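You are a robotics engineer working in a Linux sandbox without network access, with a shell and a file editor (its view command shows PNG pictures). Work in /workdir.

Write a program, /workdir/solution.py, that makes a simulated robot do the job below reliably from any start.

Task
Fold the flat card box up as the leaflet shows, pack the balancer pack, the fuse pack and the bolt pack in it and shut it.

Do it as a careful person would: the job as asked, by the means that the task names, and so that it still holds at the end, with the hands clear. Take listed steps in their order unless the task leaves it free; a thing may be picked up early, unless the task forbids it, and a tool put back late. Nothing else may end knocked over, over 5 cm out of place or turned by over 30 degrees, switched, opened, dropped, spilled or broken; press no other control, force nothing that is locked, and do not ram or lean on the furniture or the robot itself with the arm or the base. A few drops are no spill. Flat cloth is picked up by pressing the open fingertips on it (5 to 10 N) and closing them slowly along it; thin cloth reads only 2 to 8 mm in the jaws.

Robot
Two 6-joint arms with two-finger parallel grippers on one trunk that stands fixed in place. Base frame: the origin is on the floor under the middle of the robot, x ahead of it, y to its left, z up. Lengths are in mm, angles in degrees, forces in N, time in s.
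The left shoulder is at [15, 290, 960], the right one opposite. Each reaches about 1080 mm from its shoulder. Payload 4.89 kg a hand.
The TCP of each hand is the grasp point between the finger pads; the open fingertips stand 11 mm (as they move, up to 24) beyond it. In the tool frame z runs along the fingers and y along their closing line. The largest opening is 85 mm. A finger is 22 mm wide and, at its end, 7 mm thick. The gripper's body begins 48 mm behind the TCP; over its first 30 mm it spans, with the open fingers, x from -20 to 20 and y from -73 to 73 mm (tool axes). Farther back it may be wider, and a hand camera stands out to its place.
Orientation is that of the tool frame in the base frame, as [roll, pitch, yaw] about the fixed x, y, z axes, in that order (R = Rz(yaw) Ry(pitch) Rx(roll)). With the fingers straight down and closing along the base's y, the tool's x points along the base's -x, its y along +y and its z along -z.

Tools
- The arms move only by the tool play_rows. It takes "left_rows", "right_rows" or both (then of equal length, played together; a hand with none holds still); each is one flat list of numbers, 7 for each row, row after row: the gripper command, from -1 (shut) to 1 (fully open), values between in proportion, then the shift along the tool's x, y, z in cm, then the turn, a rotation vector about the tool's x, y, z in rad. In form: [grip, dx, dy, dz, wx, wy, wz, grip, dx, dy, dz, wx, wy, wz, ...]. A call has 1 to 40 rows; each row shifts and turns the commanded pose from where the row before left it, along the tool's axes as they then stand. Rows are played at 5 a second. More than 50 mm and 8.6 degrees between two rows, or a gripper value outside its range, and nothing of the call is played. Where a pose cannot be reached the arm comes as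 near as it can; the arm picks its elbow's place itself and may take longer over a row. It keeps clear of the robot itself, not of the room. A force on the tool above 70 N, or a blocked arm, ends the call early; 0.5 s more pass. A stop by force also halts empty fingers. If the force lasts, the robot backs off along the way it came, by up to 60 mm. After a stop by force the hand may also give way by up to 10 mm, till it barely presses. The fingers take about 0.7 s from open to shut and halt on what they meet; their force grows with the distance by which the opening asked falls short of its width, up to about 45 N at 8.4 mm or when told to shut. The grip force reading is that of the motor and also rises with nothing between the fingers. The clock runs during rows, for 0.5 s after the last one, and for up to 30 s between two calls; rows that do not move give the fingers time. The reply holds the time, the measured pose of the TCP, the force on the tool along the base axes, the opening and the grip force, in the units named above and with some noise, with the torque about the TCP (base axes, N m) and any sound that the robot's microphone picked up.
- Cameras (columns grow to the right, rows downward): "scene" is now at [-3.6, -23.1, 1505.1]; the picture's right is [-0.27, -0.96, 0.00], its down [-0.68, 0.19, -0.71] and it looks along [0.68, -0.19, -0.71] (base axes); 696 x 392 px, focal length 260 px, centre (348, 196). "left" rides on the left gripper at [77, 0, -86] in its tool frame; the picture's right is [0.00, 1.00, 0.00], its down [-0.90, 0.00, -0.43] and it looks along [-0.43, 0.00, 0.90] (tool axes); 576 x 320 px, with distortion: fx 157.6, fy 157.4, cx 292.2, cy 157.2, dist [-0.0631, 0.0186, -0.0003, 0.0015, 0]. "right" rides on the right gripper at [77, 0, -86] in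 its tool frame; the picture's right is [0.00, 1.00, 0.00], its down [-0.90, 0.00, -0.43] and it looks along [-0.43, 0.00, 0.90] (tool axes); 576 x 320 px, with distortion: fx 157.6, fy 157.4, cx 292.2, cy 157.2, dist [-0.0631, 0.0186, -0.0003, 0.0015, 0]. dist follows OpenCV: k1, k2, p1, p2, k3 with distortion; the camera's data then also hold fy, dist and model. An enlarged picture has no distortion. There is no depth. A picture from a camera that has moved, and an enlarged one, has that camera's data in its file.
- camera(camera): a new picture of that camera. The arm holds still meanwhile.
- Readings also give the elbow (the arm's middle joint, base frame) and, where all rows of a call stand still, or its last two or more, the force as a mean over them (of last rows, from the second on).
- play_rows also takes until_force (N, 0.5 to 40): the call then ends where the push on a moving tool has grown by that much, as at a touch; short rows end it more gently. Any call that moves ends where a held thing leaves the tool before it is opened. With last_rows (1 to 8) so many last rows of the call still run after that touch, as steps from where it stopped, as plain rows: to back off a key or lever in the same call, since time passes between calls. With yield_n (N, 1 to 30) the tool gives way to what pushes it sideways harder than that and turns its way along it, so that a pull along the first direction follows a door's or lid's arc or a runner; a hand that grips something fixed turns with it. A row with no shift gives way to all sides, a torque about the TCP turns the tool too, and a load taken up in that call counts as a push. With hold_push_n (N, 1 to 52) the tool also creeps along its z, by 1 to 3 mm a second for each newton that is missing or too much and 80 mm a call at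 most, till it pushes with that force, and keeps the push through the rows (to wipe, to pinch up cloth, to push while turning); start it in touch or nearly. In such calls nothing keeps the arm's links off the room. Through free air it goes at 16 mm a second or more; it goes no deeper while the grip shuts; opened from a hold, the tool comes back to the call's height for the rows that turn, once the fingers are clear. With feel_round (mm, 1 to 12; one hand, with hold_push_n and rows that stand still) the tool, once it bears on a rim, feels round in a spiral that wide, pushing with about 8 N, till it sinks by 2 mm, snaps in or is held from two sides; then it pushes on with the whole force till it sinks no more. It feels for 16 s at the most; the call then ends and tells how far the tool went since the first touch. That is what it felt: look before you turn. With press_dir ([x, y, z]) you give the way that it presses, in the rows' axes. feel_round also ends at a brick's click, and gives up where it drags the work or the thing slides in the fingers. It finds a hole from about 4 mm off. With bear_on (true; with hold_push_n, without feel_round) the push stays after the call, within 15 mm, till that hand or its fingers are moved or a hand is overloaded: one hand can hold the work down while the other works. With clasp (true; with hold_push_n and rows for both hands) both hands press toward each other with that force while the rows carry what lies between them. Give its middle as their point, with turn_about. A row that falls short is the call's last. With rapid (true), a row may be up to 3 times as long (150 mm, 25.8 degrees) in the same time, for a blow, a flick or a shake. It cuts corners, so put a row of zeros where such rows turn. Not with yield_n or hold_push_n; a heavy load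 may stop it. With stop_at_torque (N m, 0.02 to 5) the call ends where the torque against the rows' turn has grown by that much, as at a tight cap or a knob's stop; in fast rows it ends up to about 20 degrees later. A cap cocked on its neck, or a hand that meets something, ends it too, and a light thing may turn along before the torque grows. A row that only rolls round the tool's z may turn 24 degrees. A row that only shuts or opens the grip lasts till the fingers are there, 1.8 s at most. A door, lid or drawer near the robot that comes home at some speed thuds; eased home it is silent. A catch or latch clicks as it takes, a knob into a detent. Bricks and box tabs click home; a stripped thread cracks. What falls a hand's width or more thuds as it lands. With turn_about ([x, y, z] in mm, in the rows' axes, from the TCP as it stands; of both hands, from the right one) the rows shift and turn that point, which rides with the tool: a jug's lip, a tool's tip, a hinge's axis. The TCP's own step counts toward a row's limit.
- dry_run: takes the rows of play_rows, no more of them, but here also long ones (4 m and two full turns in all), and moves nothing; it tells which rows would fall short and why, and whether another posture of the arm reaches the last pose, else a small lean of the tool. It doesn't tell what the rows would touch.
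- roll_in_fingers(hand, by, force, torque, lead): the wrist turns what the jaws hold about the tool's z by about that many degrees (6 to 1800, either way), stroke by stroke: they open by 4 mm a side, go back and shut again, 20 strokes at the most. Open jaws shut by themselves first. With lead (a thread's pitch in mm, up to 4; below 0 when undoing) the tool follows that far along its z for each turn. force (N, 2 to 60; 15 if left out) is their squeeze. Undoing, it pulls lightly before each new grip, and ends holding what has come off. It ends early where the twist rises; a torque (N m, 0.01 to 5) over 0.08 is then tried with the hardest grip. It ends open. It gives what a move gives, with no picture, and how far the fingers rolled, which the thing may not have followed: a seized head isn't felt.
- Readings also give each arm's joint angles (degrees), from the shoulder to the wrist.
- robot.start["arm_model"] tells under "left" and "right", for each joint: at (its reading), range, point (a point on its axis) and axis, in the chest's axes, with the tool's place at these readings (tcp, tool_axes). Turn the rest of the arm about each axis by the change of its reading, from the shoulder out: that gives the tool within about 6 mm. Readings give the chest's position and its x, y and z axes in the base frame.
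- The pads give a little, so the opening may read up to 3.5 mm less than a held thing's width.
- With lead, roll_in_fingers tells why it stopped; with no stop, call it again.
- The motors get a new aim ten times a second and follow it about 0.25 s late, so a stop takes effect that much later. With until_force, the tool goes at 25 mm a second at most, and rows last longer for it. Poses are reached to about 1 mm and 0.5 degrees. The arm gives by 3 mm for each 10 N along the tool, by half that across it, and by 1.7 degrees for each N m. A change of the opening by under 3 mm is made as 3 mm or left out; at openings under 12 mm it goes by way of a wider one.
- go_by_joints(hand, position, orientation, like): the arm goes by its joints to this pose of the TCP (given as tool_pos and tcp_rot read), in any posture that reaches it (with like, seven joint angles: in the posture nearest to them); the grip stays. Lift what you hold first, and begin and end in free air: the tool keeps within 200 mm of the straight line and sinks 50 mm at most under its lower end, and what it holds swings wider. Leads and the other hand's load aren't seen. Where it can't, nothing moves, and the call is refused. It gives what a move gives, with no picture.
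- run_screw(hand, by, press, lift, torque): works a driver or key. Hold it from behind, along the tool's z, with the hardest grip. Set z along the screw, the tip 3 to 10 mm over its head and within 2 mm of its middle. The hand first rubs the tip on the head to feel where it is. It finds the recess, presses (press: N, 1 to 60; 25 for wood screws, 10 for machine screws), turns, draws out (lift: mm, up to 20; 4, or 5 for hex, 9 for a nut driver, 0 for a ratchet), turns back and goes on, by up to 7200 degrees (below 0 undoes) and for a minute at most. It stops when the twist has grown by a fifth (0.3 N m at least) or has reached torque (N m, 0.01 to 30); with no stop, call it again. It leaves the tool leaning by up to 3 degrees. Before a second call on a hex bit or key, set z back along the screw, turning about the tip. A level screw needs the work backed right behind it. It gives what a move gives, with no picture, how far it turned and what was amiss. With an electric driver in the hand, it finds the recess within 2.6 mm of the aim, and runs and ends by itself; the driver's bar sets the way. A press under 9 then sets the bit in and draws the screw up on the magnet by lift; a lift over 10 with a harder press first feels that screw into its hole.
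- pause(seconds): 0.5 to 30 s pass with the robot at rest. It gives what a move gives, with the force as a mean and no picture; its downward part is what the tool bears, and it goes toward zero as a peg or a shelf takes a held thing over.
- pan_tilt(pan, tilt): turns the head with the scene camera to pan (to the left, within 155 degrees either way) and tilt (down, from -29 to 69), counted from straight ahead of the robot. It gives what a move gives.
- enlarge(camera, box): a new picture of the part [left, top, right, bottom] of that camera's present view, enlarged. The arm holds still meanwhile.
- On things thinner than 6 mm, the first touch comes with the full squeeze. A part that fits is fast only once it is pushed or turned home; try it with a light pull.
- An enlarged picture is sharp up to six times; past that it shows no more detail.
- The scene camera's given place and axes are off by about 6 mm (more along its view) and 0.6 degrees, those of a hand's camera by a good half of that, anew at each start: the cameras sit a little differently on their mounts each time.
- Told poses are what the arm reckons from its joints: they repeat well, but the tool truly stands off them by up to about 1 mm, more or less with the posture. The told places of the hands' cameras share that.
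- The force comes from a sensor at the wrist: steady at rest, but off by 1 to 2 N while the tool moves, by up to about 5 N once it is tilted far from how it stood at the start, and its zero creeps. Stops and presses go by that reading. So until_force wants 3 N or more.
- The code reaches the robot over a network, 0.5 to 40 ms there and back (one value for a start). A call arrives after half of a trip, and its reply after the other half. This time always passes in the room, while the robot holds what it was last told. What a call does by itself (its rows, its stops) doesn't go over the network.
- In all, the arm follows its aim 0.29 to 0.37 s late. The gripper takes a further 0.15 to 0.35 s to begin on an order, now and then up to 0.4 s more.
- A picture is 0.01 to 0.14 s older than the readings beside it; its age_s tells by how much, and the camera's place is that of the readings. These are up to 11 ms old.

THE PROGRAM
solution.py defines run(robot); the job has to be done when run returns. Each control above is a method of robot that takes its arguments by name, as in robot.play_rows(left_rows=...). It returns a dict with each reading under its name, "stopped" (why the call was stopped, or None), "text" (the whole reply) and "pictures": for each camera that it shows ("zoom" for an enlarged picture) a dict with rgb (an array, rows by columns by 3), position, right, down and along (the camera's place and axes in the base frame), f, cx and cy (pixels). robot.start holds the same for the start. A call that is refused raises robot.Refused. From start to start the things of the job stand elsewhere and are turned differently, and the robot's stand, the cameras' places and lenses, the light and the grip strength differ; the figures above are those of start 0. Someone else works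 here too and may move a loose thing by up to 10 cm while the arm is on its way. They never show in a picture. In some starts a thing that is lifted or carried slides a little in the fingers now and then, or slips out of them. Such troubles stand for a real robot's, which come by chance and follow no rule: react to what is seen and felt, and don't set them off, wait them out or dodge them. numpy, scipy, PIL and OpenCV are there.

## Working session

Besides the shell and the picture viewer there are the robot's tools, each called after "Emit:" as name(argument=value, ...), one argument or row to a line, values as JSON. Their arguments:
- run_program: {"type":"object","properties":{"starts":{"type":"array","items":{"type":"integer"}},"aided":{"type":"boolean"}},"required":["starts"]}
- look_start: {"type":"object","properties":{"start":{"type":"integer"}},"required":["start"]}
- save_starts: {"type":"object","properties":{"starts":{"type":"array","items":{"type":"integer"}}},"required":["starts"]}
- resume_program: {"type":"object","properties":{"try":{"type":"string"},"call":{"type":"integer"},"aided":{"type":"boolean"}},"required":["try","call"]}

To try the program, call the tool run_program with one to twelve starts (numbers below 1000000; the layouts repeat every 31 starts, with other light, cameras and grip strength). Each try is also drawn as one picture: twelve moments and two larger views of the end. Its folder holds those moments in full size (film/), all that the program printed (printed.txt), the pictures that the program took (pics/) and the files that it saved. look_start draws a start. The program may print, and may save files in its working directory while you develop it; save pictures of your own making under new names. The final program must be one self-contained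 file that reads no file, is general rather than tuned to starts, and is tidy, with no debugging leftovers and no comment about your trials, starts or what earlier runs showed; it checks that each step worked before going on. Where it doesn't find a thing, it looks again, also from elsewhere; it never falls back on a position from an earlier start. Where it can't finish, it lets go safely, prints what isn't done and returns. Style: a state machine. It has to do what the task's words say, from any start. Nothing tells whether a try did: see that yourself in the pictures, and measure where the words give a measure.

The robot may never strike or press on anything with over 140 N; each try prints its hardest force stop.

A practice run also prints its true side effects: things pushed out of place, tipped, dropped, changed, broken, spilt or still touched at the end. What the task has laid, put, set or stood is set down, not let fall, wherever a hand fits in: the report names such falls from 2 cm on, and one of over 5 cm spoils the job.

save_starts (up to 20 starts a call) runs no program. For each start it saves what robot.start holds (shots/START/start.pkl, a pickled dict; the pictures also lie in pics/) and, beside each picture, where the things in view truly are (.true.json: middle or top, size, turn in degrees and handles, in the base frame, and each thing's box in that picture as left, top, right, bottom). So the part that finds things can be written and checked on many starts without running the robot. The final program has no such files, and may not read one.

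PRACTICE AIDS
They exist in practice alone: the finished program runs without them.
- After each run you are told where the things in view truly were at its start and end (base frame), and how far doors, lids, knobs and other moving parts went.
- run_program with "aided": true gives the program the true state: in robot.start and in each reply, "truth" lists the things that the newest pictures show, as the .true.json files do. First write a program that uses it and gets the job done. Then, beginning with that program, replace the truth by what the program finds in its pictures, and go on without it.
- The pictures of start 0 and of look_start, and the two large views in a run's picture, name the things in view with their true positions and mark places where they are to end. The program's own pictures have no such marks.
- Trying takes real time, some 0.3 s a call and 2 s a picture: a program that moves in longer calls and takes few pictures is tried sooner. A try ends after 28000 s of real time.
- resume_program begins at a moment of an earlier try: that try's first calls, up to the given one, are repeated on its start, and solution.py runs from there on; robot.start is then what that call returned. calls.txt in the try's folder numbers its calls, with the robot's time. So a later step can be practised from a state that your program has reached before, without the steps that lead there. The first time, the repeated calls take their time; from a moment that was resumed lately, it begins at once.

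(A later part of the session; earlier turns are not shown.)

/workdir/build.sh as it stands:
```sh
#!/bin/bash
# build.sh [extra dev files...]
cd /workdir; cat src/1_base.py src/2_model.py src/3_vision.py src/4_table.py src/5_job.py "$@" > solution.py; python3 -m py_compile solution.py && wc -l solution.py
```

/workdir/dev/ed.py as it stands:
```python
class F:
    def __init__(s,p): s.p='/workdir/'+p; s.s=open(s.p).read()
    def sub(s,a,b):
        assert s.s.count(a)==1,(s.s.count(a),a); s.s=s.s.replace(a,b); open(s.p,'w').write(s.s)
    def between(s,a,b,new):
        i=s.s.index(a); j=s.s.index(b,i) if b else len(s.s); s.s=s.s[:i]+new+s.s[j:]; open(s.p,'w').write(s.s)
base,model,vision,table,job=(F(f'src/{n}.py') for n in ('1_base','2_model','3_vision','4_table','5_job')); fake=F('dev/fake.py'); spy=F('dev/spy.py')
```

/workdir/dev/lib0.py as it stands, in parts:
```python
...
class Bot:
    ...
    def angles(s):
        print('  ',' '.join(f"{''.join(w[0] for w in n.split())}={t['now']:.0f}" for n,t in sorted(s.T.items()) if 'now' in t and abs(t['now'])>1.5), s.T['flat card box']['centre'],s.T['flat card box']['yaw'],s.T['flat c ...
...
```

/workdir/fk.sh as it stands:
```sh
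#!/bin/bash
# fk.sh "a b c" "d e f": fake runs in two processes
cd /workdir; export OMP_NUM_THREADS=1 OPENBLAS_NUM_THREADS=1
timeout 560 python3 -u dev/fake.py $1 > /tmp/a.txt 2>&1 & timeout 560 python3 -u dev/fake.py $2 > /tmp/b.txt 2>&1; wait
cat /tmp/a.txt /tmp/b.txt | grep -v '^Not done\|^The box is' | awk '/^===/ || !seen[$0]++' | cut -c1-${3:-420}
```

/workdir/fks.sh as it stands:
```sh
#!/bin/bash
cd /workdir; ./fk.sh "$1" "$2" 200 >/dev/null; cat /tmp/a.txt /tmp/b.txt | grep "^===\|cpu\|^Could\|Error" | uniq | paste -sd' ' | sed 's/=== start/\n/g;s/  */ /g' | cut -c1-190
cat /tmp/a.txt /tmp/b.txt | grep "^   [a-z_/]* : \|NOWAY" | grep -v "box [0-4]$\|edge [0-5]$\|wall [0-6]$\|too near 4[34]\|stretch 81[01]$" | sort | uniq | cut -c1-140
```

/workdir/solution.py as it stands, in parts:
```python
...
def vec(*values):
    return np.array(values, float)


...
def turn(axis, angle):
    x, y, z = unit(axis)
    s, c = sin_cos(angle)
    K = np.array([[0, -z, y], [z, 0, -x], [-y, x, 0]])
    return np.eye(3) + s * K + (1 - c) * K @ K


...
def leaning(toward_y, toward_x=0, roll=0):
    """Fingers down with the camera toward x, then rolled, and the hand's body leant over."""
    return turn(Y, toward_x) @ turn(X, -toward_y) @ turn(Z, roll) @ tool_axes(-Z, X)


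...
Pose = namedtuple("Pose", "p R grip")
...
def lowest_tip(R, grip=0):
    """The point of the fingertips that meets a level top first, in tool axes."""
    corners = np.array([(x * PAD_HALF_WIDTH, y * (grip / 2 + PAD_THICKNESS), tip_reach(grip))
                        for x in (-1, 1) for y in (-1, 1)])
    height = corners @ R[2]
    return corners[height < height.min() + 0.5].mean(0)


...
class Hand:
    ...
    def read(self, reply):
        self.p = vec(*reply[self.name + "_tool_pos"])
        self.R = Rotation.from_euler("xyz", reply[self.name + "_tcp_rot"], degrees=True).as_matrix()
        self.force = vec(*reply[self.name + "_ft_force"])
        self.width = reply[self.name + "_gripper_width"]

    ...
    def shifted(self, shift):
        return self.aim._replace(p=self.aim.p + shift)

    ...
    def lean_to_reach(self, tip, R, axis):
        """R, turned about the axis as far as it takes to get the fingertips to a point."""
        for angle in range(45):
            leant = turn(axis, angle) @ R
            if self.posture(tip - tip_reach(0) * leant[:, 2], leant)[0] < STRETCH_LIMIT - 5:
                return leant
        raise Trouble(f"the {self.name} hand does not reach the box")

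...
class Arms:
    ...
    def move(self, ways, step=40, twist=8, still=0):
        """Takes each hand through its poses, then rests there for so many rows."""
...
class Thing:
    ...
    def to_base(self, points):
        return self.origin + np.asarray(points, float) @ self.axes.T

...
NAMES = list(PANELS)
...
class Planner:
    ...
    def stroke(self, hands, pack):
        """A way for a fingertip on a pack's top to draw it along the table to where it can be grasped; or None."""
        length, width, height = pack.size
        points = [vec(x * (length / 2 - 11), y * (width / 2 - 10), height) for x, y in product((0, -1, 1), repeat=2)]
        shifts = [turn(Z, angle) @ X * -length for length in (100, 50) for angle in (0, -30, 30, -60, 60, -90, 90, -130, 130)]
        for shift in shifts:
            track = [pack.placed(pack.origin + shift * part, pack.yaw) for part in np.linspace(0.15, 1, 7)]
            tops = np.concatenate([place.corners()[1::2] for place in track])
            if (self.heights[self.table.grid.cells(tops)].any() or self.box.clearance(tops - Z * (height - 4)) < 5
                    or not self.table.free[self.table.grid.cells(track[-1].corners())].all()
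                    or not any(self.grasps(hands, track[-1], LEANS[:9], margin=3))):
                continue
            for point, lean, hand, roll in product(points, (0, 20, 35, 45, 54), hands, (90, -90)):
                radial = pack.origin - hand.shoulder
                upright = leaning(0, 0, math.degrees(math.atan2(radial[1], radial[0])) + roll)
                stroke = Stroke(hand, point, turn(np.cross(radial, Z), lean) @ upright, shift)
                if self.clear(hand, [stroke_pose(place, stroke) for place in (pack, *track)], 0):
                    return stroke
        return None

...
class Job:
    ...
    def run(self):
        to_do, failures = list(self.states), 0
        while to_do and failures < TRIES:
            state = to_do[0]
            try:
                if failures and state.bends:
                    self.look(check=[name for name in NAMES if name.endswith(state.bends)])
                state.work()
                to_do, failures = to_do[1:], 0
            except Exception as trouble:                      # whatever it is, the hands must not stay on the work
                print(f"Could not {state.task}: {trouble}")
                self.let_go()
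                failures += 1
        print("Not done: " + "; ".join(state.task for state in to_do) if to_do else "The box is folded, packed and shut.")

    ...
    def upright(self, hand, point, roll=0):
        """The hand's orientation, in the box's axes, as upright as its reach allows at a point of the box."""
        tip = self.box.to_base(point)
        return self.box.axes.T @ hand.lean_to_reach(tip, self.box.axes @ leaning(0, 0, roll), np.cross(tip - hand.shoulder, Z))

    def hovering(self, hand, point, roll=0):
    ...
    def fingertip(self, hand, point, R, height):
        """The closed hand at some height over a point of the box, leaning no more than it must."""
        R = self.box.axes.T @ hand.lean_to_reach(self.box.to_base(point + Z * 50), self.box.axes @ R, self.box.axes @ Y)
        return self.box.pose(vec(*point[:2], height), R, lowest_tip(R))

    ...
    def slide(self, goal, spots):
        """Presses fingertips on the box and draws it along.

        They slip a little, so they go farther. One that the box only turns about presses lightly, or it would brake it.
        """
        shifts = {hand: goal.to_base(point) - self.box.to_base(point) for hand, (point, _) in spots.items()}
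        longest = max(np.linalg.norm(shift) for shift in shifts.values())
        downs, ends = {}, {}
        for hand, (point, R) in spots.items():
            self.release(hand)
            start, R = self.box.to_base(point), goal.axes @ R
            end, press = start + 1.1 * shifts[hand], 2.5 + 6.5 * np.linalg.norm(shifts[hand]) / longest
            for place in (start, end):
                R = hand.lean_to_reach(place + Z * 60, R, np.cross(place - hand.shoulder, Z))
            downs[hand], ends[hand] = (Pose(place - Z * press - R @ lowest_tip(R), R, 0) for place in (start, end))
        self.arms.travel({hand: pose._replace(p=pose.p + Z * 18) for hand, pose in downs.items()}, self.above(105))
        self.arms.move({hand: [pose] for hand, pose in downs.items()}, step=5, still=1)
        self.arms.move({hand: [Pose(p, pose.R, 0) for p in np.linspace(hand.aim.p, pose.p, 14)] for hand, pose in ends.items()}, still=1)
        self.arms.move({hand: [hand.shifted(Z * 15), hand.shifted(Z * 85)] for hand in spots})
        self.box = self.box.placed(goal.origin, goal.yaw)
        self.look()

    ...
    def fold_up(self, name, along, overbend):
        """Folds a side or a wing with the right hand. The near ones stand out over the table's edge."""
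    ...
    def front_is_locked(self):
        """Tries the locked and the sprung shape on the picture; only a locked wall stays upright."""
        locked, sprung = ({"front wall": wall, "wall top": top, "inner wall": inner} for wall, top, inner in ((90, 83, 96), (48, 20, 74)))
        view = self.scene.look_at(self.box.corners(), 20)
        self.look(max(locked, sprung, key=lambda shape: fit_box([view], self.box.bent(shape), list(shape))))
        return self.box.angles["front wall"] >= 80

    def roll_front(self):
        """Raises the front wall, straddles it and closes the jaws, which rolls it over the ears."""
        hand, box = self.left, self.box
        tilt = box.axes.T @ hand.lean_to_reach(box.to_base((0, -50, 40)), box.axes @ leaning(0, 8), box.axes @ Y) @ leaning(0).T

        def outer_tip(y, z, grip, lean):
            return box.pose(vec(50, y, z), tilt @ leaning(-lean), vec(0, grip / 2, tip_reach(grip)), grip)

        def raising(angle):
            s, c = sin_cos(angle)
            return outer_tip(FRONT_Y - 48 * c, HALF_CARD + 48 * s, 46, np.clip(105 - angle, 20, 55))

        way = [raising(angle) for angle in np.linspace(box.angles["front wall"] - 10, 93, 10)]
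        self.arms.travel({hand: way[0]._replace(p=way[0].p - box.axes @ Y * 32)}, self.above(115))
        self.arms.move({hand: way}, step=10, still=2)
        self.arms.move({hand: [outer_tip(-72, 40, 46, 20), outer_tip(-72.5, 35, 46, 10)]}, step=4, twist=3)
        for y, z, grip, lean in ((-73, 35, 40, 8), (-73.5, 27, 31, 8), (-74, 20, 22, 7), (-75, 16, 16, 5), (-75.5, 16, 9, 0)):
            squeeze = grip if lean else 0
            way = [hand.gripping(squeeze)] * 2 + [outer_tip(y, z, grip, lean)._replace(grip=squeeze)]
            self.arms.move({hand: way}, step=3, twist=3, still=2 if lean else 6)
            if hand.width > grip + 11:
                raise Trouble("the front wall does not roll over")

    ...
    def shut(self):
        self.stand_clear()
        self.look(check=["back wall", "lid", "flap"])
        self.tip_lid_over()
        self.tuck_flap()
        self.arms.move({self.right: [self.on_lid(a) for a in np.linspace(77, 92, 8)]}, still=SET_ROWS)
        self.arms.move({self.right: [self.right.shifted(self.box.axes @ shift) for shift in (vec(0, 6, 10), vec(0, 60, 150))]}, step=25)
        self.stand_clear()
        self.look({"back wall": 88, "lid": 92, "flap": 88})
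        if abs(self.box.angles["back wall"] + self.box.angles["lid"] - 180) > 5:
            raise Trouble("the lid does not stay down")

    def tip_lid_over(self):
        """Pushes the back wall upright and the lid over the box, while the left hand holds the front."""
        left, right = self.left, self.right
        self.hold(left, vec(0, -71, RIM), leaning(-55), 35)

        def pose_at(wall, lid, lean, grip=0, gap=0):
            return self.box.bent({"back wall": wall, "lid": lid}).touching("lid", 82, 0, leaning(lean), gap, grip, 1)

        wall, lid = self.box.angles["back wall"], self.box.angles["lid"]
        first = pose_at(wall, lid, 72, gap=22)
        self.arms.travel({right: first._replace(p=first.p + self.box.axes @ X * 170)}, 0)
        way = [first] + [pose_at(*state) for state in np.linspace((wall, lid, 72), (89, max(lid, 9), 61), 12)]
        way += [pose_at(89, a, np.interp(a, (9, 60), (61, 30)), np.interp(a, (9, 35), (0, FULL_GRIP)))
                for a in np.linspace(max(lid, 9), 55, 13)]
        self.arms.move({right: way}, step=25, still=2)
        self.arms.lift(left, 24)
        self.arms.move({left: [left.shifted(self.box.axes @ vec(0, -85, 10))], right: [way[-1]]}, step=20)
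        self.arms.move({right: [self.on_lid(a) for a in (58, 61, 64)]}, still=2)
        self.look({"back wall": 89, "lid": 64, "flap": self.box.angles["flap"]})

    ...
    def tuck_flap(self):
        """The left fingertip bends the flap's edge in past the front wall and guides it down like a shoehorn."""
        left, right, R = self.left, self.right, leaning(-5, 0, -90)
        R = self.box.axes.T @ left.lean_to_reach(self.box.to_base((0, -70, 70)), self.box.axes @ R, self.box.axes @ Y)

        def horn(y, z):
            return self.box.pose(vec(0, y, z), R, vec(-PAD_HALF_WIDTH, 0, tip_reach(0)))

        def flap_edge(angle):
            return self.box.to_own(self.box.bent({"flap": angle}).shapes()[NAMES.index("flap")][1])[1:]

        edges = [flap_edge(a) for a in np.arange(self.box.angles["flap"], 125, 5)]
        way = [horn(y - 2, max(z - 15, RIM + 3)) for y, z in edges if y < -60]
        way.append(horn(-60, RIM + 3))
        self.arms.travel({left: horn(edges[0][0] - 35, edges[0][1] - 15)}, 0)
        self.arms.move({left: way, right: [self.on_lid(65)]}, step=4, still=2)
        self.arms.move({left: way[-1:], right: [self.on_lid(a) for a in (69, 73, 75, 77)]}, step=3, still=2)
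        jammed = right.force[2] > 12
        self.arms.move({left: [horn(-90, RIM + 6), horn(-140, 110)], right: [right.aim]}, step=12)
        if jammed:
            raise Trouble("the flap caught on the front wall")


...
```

```bash
cd /workdir && cat > /tmp/e.py <<'EOF'
exec(open('/workdir/dev/ed.py').read())
table.sub('''        shifts = [turn(Z, angle) @ X * -length for length in (100, 50) for angle in (0, -30, 30, -60, 60, -90, 90, -130, 130)]
        for shift in shifts:
''','''        for distance, angle in product((100, 50), (0, -30, 30, -60, 60, -90, 90, -130, 130)):
            shift = turn(Z, angle) @ X * -distance
''')
job.sub('''        print("Not done: " + "; ".join(state.task for state in to_do) if to_do else "The box is folded, packed and shut.")''',
'''        if to_do:
            print("Not done: " + "; ".join(state.task for state in to_do))
        else:
            print("The box is folded, packed and shut.")''')
job.sub('''        R = self.box.axes.T @ hand.lean_to_reach(self.box.to_base(point + Z * 50), self.box.axes @ R, self.box.axes @ Y)
        return self.box.pose(vec(*point[:2], height), R, lowest_tip(R))''','''        R = self.leant_out(hand, point + Z * 50, R)
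        return self.box.pose(vec(*point[:2], height), R, lowest_tip(R))''')
job.sub('''        tip = self.box.to_base(point)
        return self.box.axes.T @ hand.lean_to_reach(tip, self.box.axes @ leaning(0, 0, roll), np.cross(tip - hand.shoulder, Z))
''','''        tip, axes = self.box.to_base(point), self.box.axes
        return axes.T @ hand.lean_to_reach(tip, axes @ leaning(0, 0, roll), np.cross(tip - hand.shoulder, Z))

    def leant_out(self, hand, point, R):
        """An orientation in the box's axes, leant about their y as far as it takes to reach a point of the box."""
        axes = self.box.axes
        return axes.T @ hand.lean_to_reach(self.box.to_base(point), axes @ R, axes @ Y)
''')
job.sub('''        tilt = box.axes.T @ hand.lean_to_reach(box.to_base((0, -50, 40)), box.axes @ leaning(0, 8), box.axes @ Y) @ leaning(0).T''',
'''        tilt = self.leant_out(hand, (0, -50, 40), leaning(0, 8)) @ leaning(0).T''')
job.sub('''        left, right, R = self.left, self.right, leaning(-5, 0, -90)
        R = self.box.axes.T @ left.lean_to_reach(self.box.to_base((0, -70, 70)), self.box.axes @ R, self.box.axes @ Y)
''','''        left, right = self.left, self.right
        R = self.leant_out(left, (0, -70, 70), leaning(-5, 0, -90))
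''')
job.sub('''        self.arms.move({hand: [Pose(p, pose.R, 0) for p in np.linspace(hand.aim.p, pose.p, 14)] for hand, pose in ends.items()}, still=1)''',
'''        self.arms.move({hand: [Pose(p, pose.R, 0) for p in np.linspace(hand.aim.p, pose.p, 14)]
                        for hand, pose in ends.items()}, still=1)''')
job.sub('''        locked, sprung = ({"front wall": wall, "wall top": top, "inner wall": inner} for wall, top, inner in ((90, 83, 96), (48, 20, 74)))
''','''        locked = {"front wall": 90, "wall top": 83, "inner wall": 96}
        sprung = {"front wall": 48, "wall top": 20, "inner wall": 74}
''')
job.sub('''        self.arms.move({self.right: [self.right.shifted(self.box.axes @ shift) for shift in (vec(0, 6, 10), vec(0, 60, 150))]}, step=25)
''','''        way_off = [self.right.shifted(self.box.axes @ shift) for shift in (vec(0, 6, 10), vec(0, 60, 150))]
        self.arms.move({self.right: way_off}, step=25)
''')
EOF
python3 /tmp/e.py; ./build.sh; awk 'length>124{print FNR": "$0}' solution.py; export OMP_NUM_THREADS=1; ./fks.sh "3" "19" | cut -c1-200; ./build.sh; cp solution.py final_v1.py; grep -n "print(" solution.py
```

```text
1789 solution.py
565:     stripe = cv2.morphologyEx(own, cv2.MORPH_OPEN, np.ones((2 * round(0.9 * radius / cell) + 1, 1), np.uint8), borderValue=0)
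1509:         for y, z, grip, lean in ((-73, 35, 40, 8), (-73.5, 27, 31, 8), (-74, 20, 22, 7), (-75, 16, 16, 5), (-75.5, 16, 9, 0)):
1525:                     self.box.angles.update(dict.fromkeys(("near side", "far side", "near front ear", "far front ear"), 89.5))
1549:         self.fold_until(["near wing", "far wing"], 88, self.right, 360, lambda name, extra: self.fold_up(name, 31, 162 + extra))

 3 (660, 0) 716 s, cpu 38 s; bo:r0 fu:r0 ba:r34 ba:r0 fu:l0 bo:r0 
 19 (660, 100) 694 s, cpu 26 s; fu:l0 bo:r25 ba:l8 fu:l0 bo:r0
1789 solution.py
1035:                print(f"Could not {state.task}: {trouble}")
1039:            print("Not done: " + "; ".join(state.task for state in to_do))
1041:            print("The box is folded, packed and shut.")
1120:                print(f"The {hand.name} hand could not let go: {trouble}")
1124:            print(f"The hands could not stand clear: {trouble}")
```

```bash
cd /workdir && cat > /tmp/e.py <<'EOF'
exec(open('/workdir/dev/ed.py').read())
vision.sub('''    stripe = cv2.morphologyEx(own, cv2.MORPH_OPEN, np.ones((2 * round(0.9 * radius / cell) + 1, 1), np.uint8), borderValue=0)''',
'''    too_long = np.ones((2 * round(0.9 * radius / cell) + 1, 1), np.uint8)
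    stripe = cv2.morphologyEx(own, cv2.MORPH_OPEN, too_long, borderValue=0)''')
job.sub('''        for y, z, grip, lean in ((-73, 35, 40, 8), (-73.5, 27, 31, 8), (-74, 20, 22, 7), (-75, 16, 16, 5), (-75.5, 16, 9, 0)):''',
'''        stages = (-73, 35, 40, 8), (-73.5, 27, 31, 8), (-74, 20, 22, 7), (-75, 16, 16, 5), (-75.5, 16, 9, 0)
        for y, z, grip, lean in stages:''')
job.sub('''                    self.box.angles.update(dict.fromkeys(("near side", "far side", "near front ear", "far front ear"), 89.5))''',
'''                    self.box.angles.update({name: 89.5 for name in NAMES if name.endswith(("side", "front ear"))})''')
job.sub('''self.right, 360, lambda name, extra: self.fold_up(name, 31, 162 + extra))''','''self.right, 360,
                        lambda name, extra: self.fold_up(name, 31, 162 + extra))''')
EOF
python3 /tmp/e.py; export OMP_NUM_THREADS=1; ./fks.sh "3" "19" | cut -c1-200; ./build.sh; cp solution.py final_v1.py; grep -c "truth\|open(" solution.py
```

```text
 3 (660, 0) 716 s, cpu 37 s; bo:r0 fu:r0 ba:r34 ba:r0 fu:l0 bo:r0 
 19 (660, 100) 694 s, cpu 26 s; fu:l0 bo:r25 ba:l8 fu:l0 bo:r0
1792 solution.py
0
```

Emit:
run_program(
  starts=[20,21,22,23,24],
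)

```text
start 20: the program ran to its end; ended at 802 s after 366 calls; force stops 0; side effects: none; picture: runs/069_start20/film.png
truly, at the start (base frame, mm): flat card box middle [853.0, -267.0, 741.0], turned -170.0 degrees; balancer pack middle [982.0, -21.0, 749.0], turned -117.0 degrees; flat card box inside top [853.0, -269.0, 743.0], turned -170.0 degrees; fuse pack middle [760.0, -20.0, 748.0], turned -58.0 degrees; bolt pack middle [784.0, 63.0, 748.0], turned 9.0 degrees; flat card box right back ear middle [753.0, -386.0, 741.0], turned to 0.0 degrees (shut 90.0, open 0.0); flat card box right side middle [735.0, -287.0, 741.0], turned to -0.0 degrees (shut 90.0, open 0.0); flat card box right lid wing middle [781.0, -484.0, 741.0], turned to 0.0 degrees (shut 90.0, open 0.0); flat card box right front ear middle [718.0, -189.0, 741.0], turned to -0.0 degrees (shut 90.0, open 0.0); flat card box back wall middle [870.0, -367.0, 741.0], turned to -0.0 degrees (shut 90.0, open 0.0); flat card box lid middle [887.0, -462.0, 741.0], turned to -0.0 degrees (shut 90.0, open 0.0); folded red t-shirt middle [890.0, 253.0, 771.0], turned -89.0 degrees; flat card box front wall middle [835.0, -167.0, 741.0], turned to -0.0 degrees (shut 90.0, open 0.0); folded red t-shirt middle [894.0, 246.0, 750.0], turned -91.0 degrees; flat card box wall top middle [830.0, -136.0, 741.0], turned to -0.0 degrees (shut 90.0, open 0.0); flat card box lid flap middle [902.0, -553.0, 741.0], turned to 0.0 degrees (shut 90.0, open 0.0)
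truly, at the end (base frame, mm): flat card box middle [767.0, -164.0, 741.0], turned 180.0 degrees; balancer pack middle [769.0, -165.0, 752.0], turned -90.0 degrees; flat card box inside top [767.0, -165.0, 743.0], turned 180.0 degrees; fuse pack middle [715.0, -166.0, 751.0], turned 90.0 degrees; bolt pack middle [820.0, -166.0, 751.0], turned 90.0 degrees
truly, parts that move: flat card box right back ear turns from 90 (shut) to 0 (open) degrees: 0 at the start, -39.9 to 162.3 on the way, 93.1 at the end; flat card box right side turns from 90 (shut) to 0 (open) degrees: -0 at the start, -0 to 150.5 on the way, 89.5 at the end; flat card box right lid wing turns from 90 (shut) to 0 (open) degrees: 0 at the start, 0 to 167.7 on the way, 98 at the end; flat card box right front ear turns from 90 (shut) to 0 (open) degrees: -0 at the start, -43.3 to 147.2 on the way, 89.6 at the end; flat card box back wall turns from 90 (shut) to 0 (open) degrees: -0 at the start, -0.1 to 90.6 on the way, 88.1 at the end; flat card box lid turns from 90 (shut) to 0 (open) degrees: -0 at the start, -0.5 to 92.3 on the way, 92.3 at the end; flat card box front wall turns from 90 (shut) to 0 (open) degrees: -0 at the start, -0.4 to 90.6 on the way, 89.5 at the end; flat card box wall top turns from 90 (shut) to 0 (open) degrees: -0 at the start, -0.5 to 83.2 on the way, 82.3 at the end
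The box is folded, packed and shut.

start 21: the program ran to its end; ended at 782 s after 361 calls; force stops 0; side effects: none; picture: runs/069_start21/film.png
truly, at the start (base frame, mm): flat card box middle [826.0, -257.0, 741.0], turned 170.0 degrees; balancer pack middle [990.0, -56.0, 749.0], turned 79.0 degrees; flat card box inside top [826.0, -259.0, 743.0], turned 170.0 degrees; fuse pack middle [903.0, -19.0, 748.0], turned -79.0 degrees; bolt pack middle [741.0, -11.0, 748.0], turned -37.0 degrees; flat card box right lid wing middle [685.0, -437.0, 741.0], turned to 0.0 degrees (shut 90.0, open 0.0); flat card box right back ear middle [691.0, -335.0, 741.0], turned to 0.0 degrees (shut 90.0, open 0.0); flat card box lid middle [791.0, -452.0, 741.0], turned to -0.0 degrees (shut 90.0, open 0.0); flat card box lid flap middle [775.0, -543.0, 741.0], turned to 0.0 degrees (shut 90.0, open 0.0); flat card box back wall middle [808.0, -357.0, 741.0], turned to -0.0 degrees (shut 90.0, open 0.0); flat card box right side middle [709.0, -236.0, 741.0], turned to -0.0 degrees (shut 90.0, open 0.0); flat card box left lid wing middle [897.0, -475.0, 741.0], turned to 0.0 degrees (shut 90.0, open 0.0); flat card box right front ear middle [727.0, -138.0, 741.0], turned to -0.0 degrees (shut 90.0, open 0.0); flat card box left back ear middle [926.0, -377.0, 741.0], turned to 0.0 degrees (shut 90.0, open 0.0); folded red t-shirt middle [890.0, 253.0, 771.0], turned -89.0 degrees; folded red t-shirt middle [894.0, 246.0, 750.0], turned -91.0 degrees
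truly, at the end (base frame, mm): flat card box middle [765.0, -159.0, 741.0], turned 179.0 degrees; balancer pack middle [765.0, -160.0, 752.0], turned -91.0 degrees; flat card box inside top [765.0, -161.0, 743.0], turned 179.0 degrees; fuse pack middle [819.0, -161.0, 751.0], turned -90.0 degrees; bolt pack middle [714.0, -159.0, 751.0], turned 89.0 degrees
truly, parts that move: flat card box right lid wing turns from 90 (shut) to 0 (open) degrees: 0 at the start, 0 to 160.6 on the way, 93.4 at the end; flat card box right back ear turns from 90 (shut) to 0 (open) degrees: 0 at the start, -40.1 to 166.5 on the way, 94 at the end; flat card box lid turns from 90 (shut) to 0 (open) degrees: -0 at the start, -0.4 to 92.5 on the way, 92.5 at the end; flat card box lid flap turns from 90 (shut) to 0 (open) degrees: 0 at the start, 0 to 110.1 on the way, 87.4 at the end; flat card box back wall turns from 90 (shut) to 0 (open) degrees: -0 at the start, -0.3 to 90.6 on the way, 88.2 at the end; flat card box right side turns from 90 (shut) to 0 (open) degrees: -0 at the start, -0 to 150.7 on the way, 89.5 at the end; flat card box left lid wing turns from 90 (shut) to 0 (open) degrees: 0 at the start, 0 to 157.5 on the way, 92 at the end; flat card box right front ear turns from 90 (shut) to 0 (open) degrees: -0 at the start, -44.1 to 144.9 on the way, 89.6 at the end
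The box is folded, packed and shut.

start 22: the program ran to its end; ended at 787 s after 357 calls; force stops 0; side effects: none; picture: runs/069_start22/film.png
truly, at the start (base frame, mm): flat card box middle [798.0, -222.0, 741.0], turned 171.0 degrees; balancer pack middle [748.0, 79.0, 749.0], turned -95.0 degrees; flat card box inside top [798.0, -223.0, 743.0], turned 171.0 degrees; fuse pack middle [1028.0, -68.0, 748.0], turned -55.0 degrees; bolt pack middle [993.0, 22.0, 748.0], turned 164.0 degrees; flat card box right back ear middle [664.0, -301.0, 741.0], turned to 0.0 degrees (shut 90.0, open 0.0); flat card box right lid wing middle [658.0, -403.0, 741.0], turned to 0.0 degrees (shut 90.0, open 0.0); flat card box right side middle [680.0, -202.0, 741.0], turned to -0.0 degrees (shut 90.0, open 0.0); flat card box lid middle [765.0, -417.0, 741.0], turned to 0.0 degrees (shut 90.0, open 0.0); flat card box back wall middle [781.0, -322.0, 741.0], turned to -0.0 degrees (shut 90.0, open 0.0); flat card box lid flap middle [750.0, -508.0, 741.0], turned to 0.0 degrees (shut 90.0, open 0.0); flat card box right front ear middle [697.0, -104.0, 741.0], turned to -0.0 degrees (shut 90.0, open 0.0); folded red t-shirt middle [890.0, 253.0, 771.0], turned -89.0 degrees; folded red t-shirt middle [894.0, 246.0, 750.0], turned -91.0 degrees
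truly, at the end (base frame, mm): flat card box middle [771.0, -158.0, 741.0], turned 180.0 degrees; balancer pack middle [770.0, -162.0, 752.0], turned 90.0 degrees; flat card box inside top [771.0, -160.0, 743.0], turned 180.0 degrees; fuse pack middle [721.0, -161.0, 751.0], turned -90.0 degrees; bolt pack middle [823.0, -161.0, 751.0], turned -91.0 degrees
truly, parts that move: flat card box right back ear turns from 90 (shut) to 0 (open) degrees: 0 at the start, -39.8 to 161.2 on the way, 92.9 at the end; flat card box right lid wing turns from 90 (shut) to 0 (open) degrees: 0 at the start, 0 to 168.5 on the way, 98.3 at the end; flat card box right side turns from 90 (shut) to 0 (open) degrees: -0 at the start, -0 to 150.7 on the way, 89.4 at the end; flat card box lid turns from 90 (shut) to 0 (open) degrees: 0 at the start, -0.5 to 92.1 on the way, 92.1 at the end; flat card box back wall turns from 90 (shut) to 0 (open) degrees: -0 at the start, -0.2 to 90.6 on the way, 88.1 at the end; flat card box lid flap turns from 90 (shut) to 0 (open) degrees: 0 at the start, 0 to 110.9 on the way, 87.7 at the end; flat card box right front ear turns from 90 (shut) to 0 (open) degrees: -0 at the start, -43.8 to 147.1 on the way, 89.6 at the end; flat card box left lid wing turns from 90 (shut) to 0 (open) degrees: 0 at the start, 0 to 157.4 on the way, 92 at the end
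The box is folded, packed and shut.

start 23: the program ran to its end; ended at 857 s after 391 calls; force stops 0; side effects: none; picture: runs/069_start23/film.png
truly, at the start (base frame, mm): flat card box middle [826.0, -235.0, 741.0], turned -169.0 degrees; balancer pack middle [754.0, 5.0, 749.0], turned -138.0 degrees; flat card box inside top [826.0, -237.0, 743.0], turned -169.0 degrees; fuse pack middle [912.0, 64.0, 748.0], turned 155.0 degrees; bolt pack middle [951.0, -38.0, 748.0], turned 124.0 degrees; flat card box right side middle [709.0, -257.0, 741.0], turned to 0.0 degrees (shut 90.0, open 0.0); flat card box right back ear middle [727.0, -355.0, 741.0], turned to 0.0 degrees (shut 90.0, open 0.0); flat card box right front ear middle [690.0, -159.0, 741.0], turned to -0.0 degrees (shut 90.0, open 0.0); flat card box right lid wing middle [757.0, -453.0, 741.0], turned to 0.0 degrees (shut 90.0, open 0.0); flat card box back wall middle [844.0, -335.0, 741.0], turned to -0.0 degrees (shut 90.0, open 0.0); folded red t-shirt middle [890.0, 253.0, 771.0], turned -89.0 degrees; flat card box front wall middle [807.0, -135.0, 741.0], turned to -0.0 degrees (shut 90.0, open 0.0); flat card box lid middle [862.0, -430.0, 741.0], turned to -0.0 degrees (shut 90.0, open 0.0); flat card box wall top middle [801.0, -105.0, 741.0], turned to -0.0 degrees (shut 90.0, open 0.0); folded red t-shirt middle [894.0, 246.0, 750.0], turned -91.0 degrees; flat card box inner wall middle [796.0, -75.0, 741.0], turned to -0.0 degrees (shut 90.0, open 0.0)
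truly, at the end (base frame, mm): flat card box middle [767.0, -166.0, 741.0], turned 180.0 degrees; balancer pack middle [767.0, -168.0, 752.0], turned 90.0 degrees; flat card box inside top [767.0, -168.0, 743.0], turned 180.0 degrees; fuse pack middle [821.0, -168.0, 751.0], turned 90.0 degrees; bolt pack middle [716.0, -168.0, 751.0], turned -91.0 degrees
truly, parts that move: flat card box right side turns from 90 (shut) to 0 (open) degrees: 0 at the start, 0 to 150.3 on the way, 89.4 at the end; flat card box right back ear turns from 90 (shut) to 0 (open) degrees: 0 at the start, -40.1 to 166.2 on the way, 93 at the end; flat card box right front ear turns from 90 (shut) to 0 (open) degrees: -0 at the start, -42.5 to 146 on the way, 89.6 at the end; flat card box right lid wing turns from 90 (shut) to 0 (open) degrees: 0 at the start, 0 to 158.3 on the way, 91.9 at the end; flat card box back wall turns from 90 (shut) to 0 (open) degrees: -0 at the start, -0.2 to 90.6 on the way, 88.1 at the end; flat card box front wall turns from 90 (shut) to 0 (open) degrees: -0 at the start, -0.7 to 90.7 on the way, 89.5 at the end; flat card box lid turns from 90 (shut) to 0 (open) degrees: -0 at the start, -0.4 to 91.9 on the way, 91.9 at the end; flat card box wall top turns from 90 (shut) to 0 (open) degrees: -0 at the start, -0.3 to 83.1 on the way, 82.8 at the end
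The box is folded, packed and shut.

start 24: the program ran to its end; ended at 828 s after 374 calls; force stops 0; side effects: none; picture: runs/069_start24/film.png
truly, at the start (base frame, mm): flat card box middle [850.0, -345.0, 741.0], turned 154.0 degrees; balancer pack middle [1009.0, -46.0, 749.0], turned -57.0 degrees; flat card box inside top [849.0, -347.0, 743.0], turned 154.0 degrees; fuse pack middle [809.0, -19.0, 748.0], turned 118.0 degrees; bolt pack middle [970.0, -138.0, 748.0], turned 10.0 degrees; flat card box right lid wing middle [665.0, -479.0, 741.0], turned to 0.0 degrees (shut 90.0, open 0.0); flat card box right back ear middle [699.0, -383.0, 741.0], turned to 0.0 degrees (shut 90.0, open 0.0); flat card box right side middle [742.0, -293.0, 741.0], turned to -0.0 degrees (shut 90.0, open 0.0); flat card box right front ear middle [786.0, -203.0, 741.0], turned to -0.0 degrees (shut 90.0, open 0.0); folded red t-shirt middle [890.0, 203.0, 771.0], turned -89.0 degrees; flat card box lid middle [763.0, -524.0, 741.0], turned to -0.0 degrees (shut 90.0, open 0.0); flat card box lid flap middle [723.0, -606.0, 741.0], turned to 0.0 degrees (shut 90.0, open 0.0)
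truly, at the end (base frame, mm): flat card box middle [764.0, -172.0, 741.0], turned 179.0 degrees; balancer pack middle [764.0, -173.0, 752.0], turned 89.0 degrees; fuse pack middle [712.0, -173.0, 751.0], turned -91.0 degrees; bolt pack middle [817.0, -175.0, 751.0], turned -91.0 degrees
truly, parts that move: flat card box right lid wing turns from 90 (shut) to 0 (open) degrees: 0 at the start, 0 to 163.5 on the way, 95.3 at the end; flat card box right back ear turns from 90 (shut) to 0 (open) degrees: 0 at the start, -40.2 to 164.3 on the way, 93 at the end; flat card box right side turns from 90 (shut) to 0 (open) degrees: -0 at the start, -0 to 150.4 on the way, 89.5 at the end; flat card box right front ear turns from 90 (shut) to 0 (open) degrees: -0 at the start, -42.5 to 149.3 on the way, 89.6 at the end; flat card box lid turns from 90 (shut) to 0 (open) degrees: -0 at the start, -0.5 to 92.4 on the way, 92.4 at the end; flat card box lid flap turns from 90 (shut) to 0 (open) degrees: 0 at the start, 0 to 109.7 on the way, 87.4 at the end; flat card box back wall turns from 90 (shut) to 0 (open) degrees: -0 at the start, -0.5 to 90.6 on the way, 88.1 at the end; flat card box left lid wing turns from 90 (shut) to 0 (open) degrees: 0 at the start, 0 to 157.4 on the way, 92 at the end
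The box is folded, packed and shut.
```

```bash
cd /workdir; cmp solution.py final_v1.py && echo same; ls runs/069_start20 runs/069_start20/film; ls runs/069_start20/pics | tail -4; head -5 runs/069_start20/calls.txt
```

```text
same
runs/069_start20:
calls.txt
film
film.png
pics
printed.txt
solution.py

runs/069_start20/film:
00_0s.png
01_35s.png
02_62s.png
03_98s.png
04_130s.png
05_191s.png
06_239s.png
07_340s.png
08_421s.png
09_591s.png
10_698s.png
11_802s.png
404_zoom.json
404_zoom.png
416_zoom.json
416_zoom.png
1 2.9 s play_rows
2 4.0 s pan_tilt
3 4.0 s camera
4 4.2 s enlarge
5 4.6 s enlarge
```

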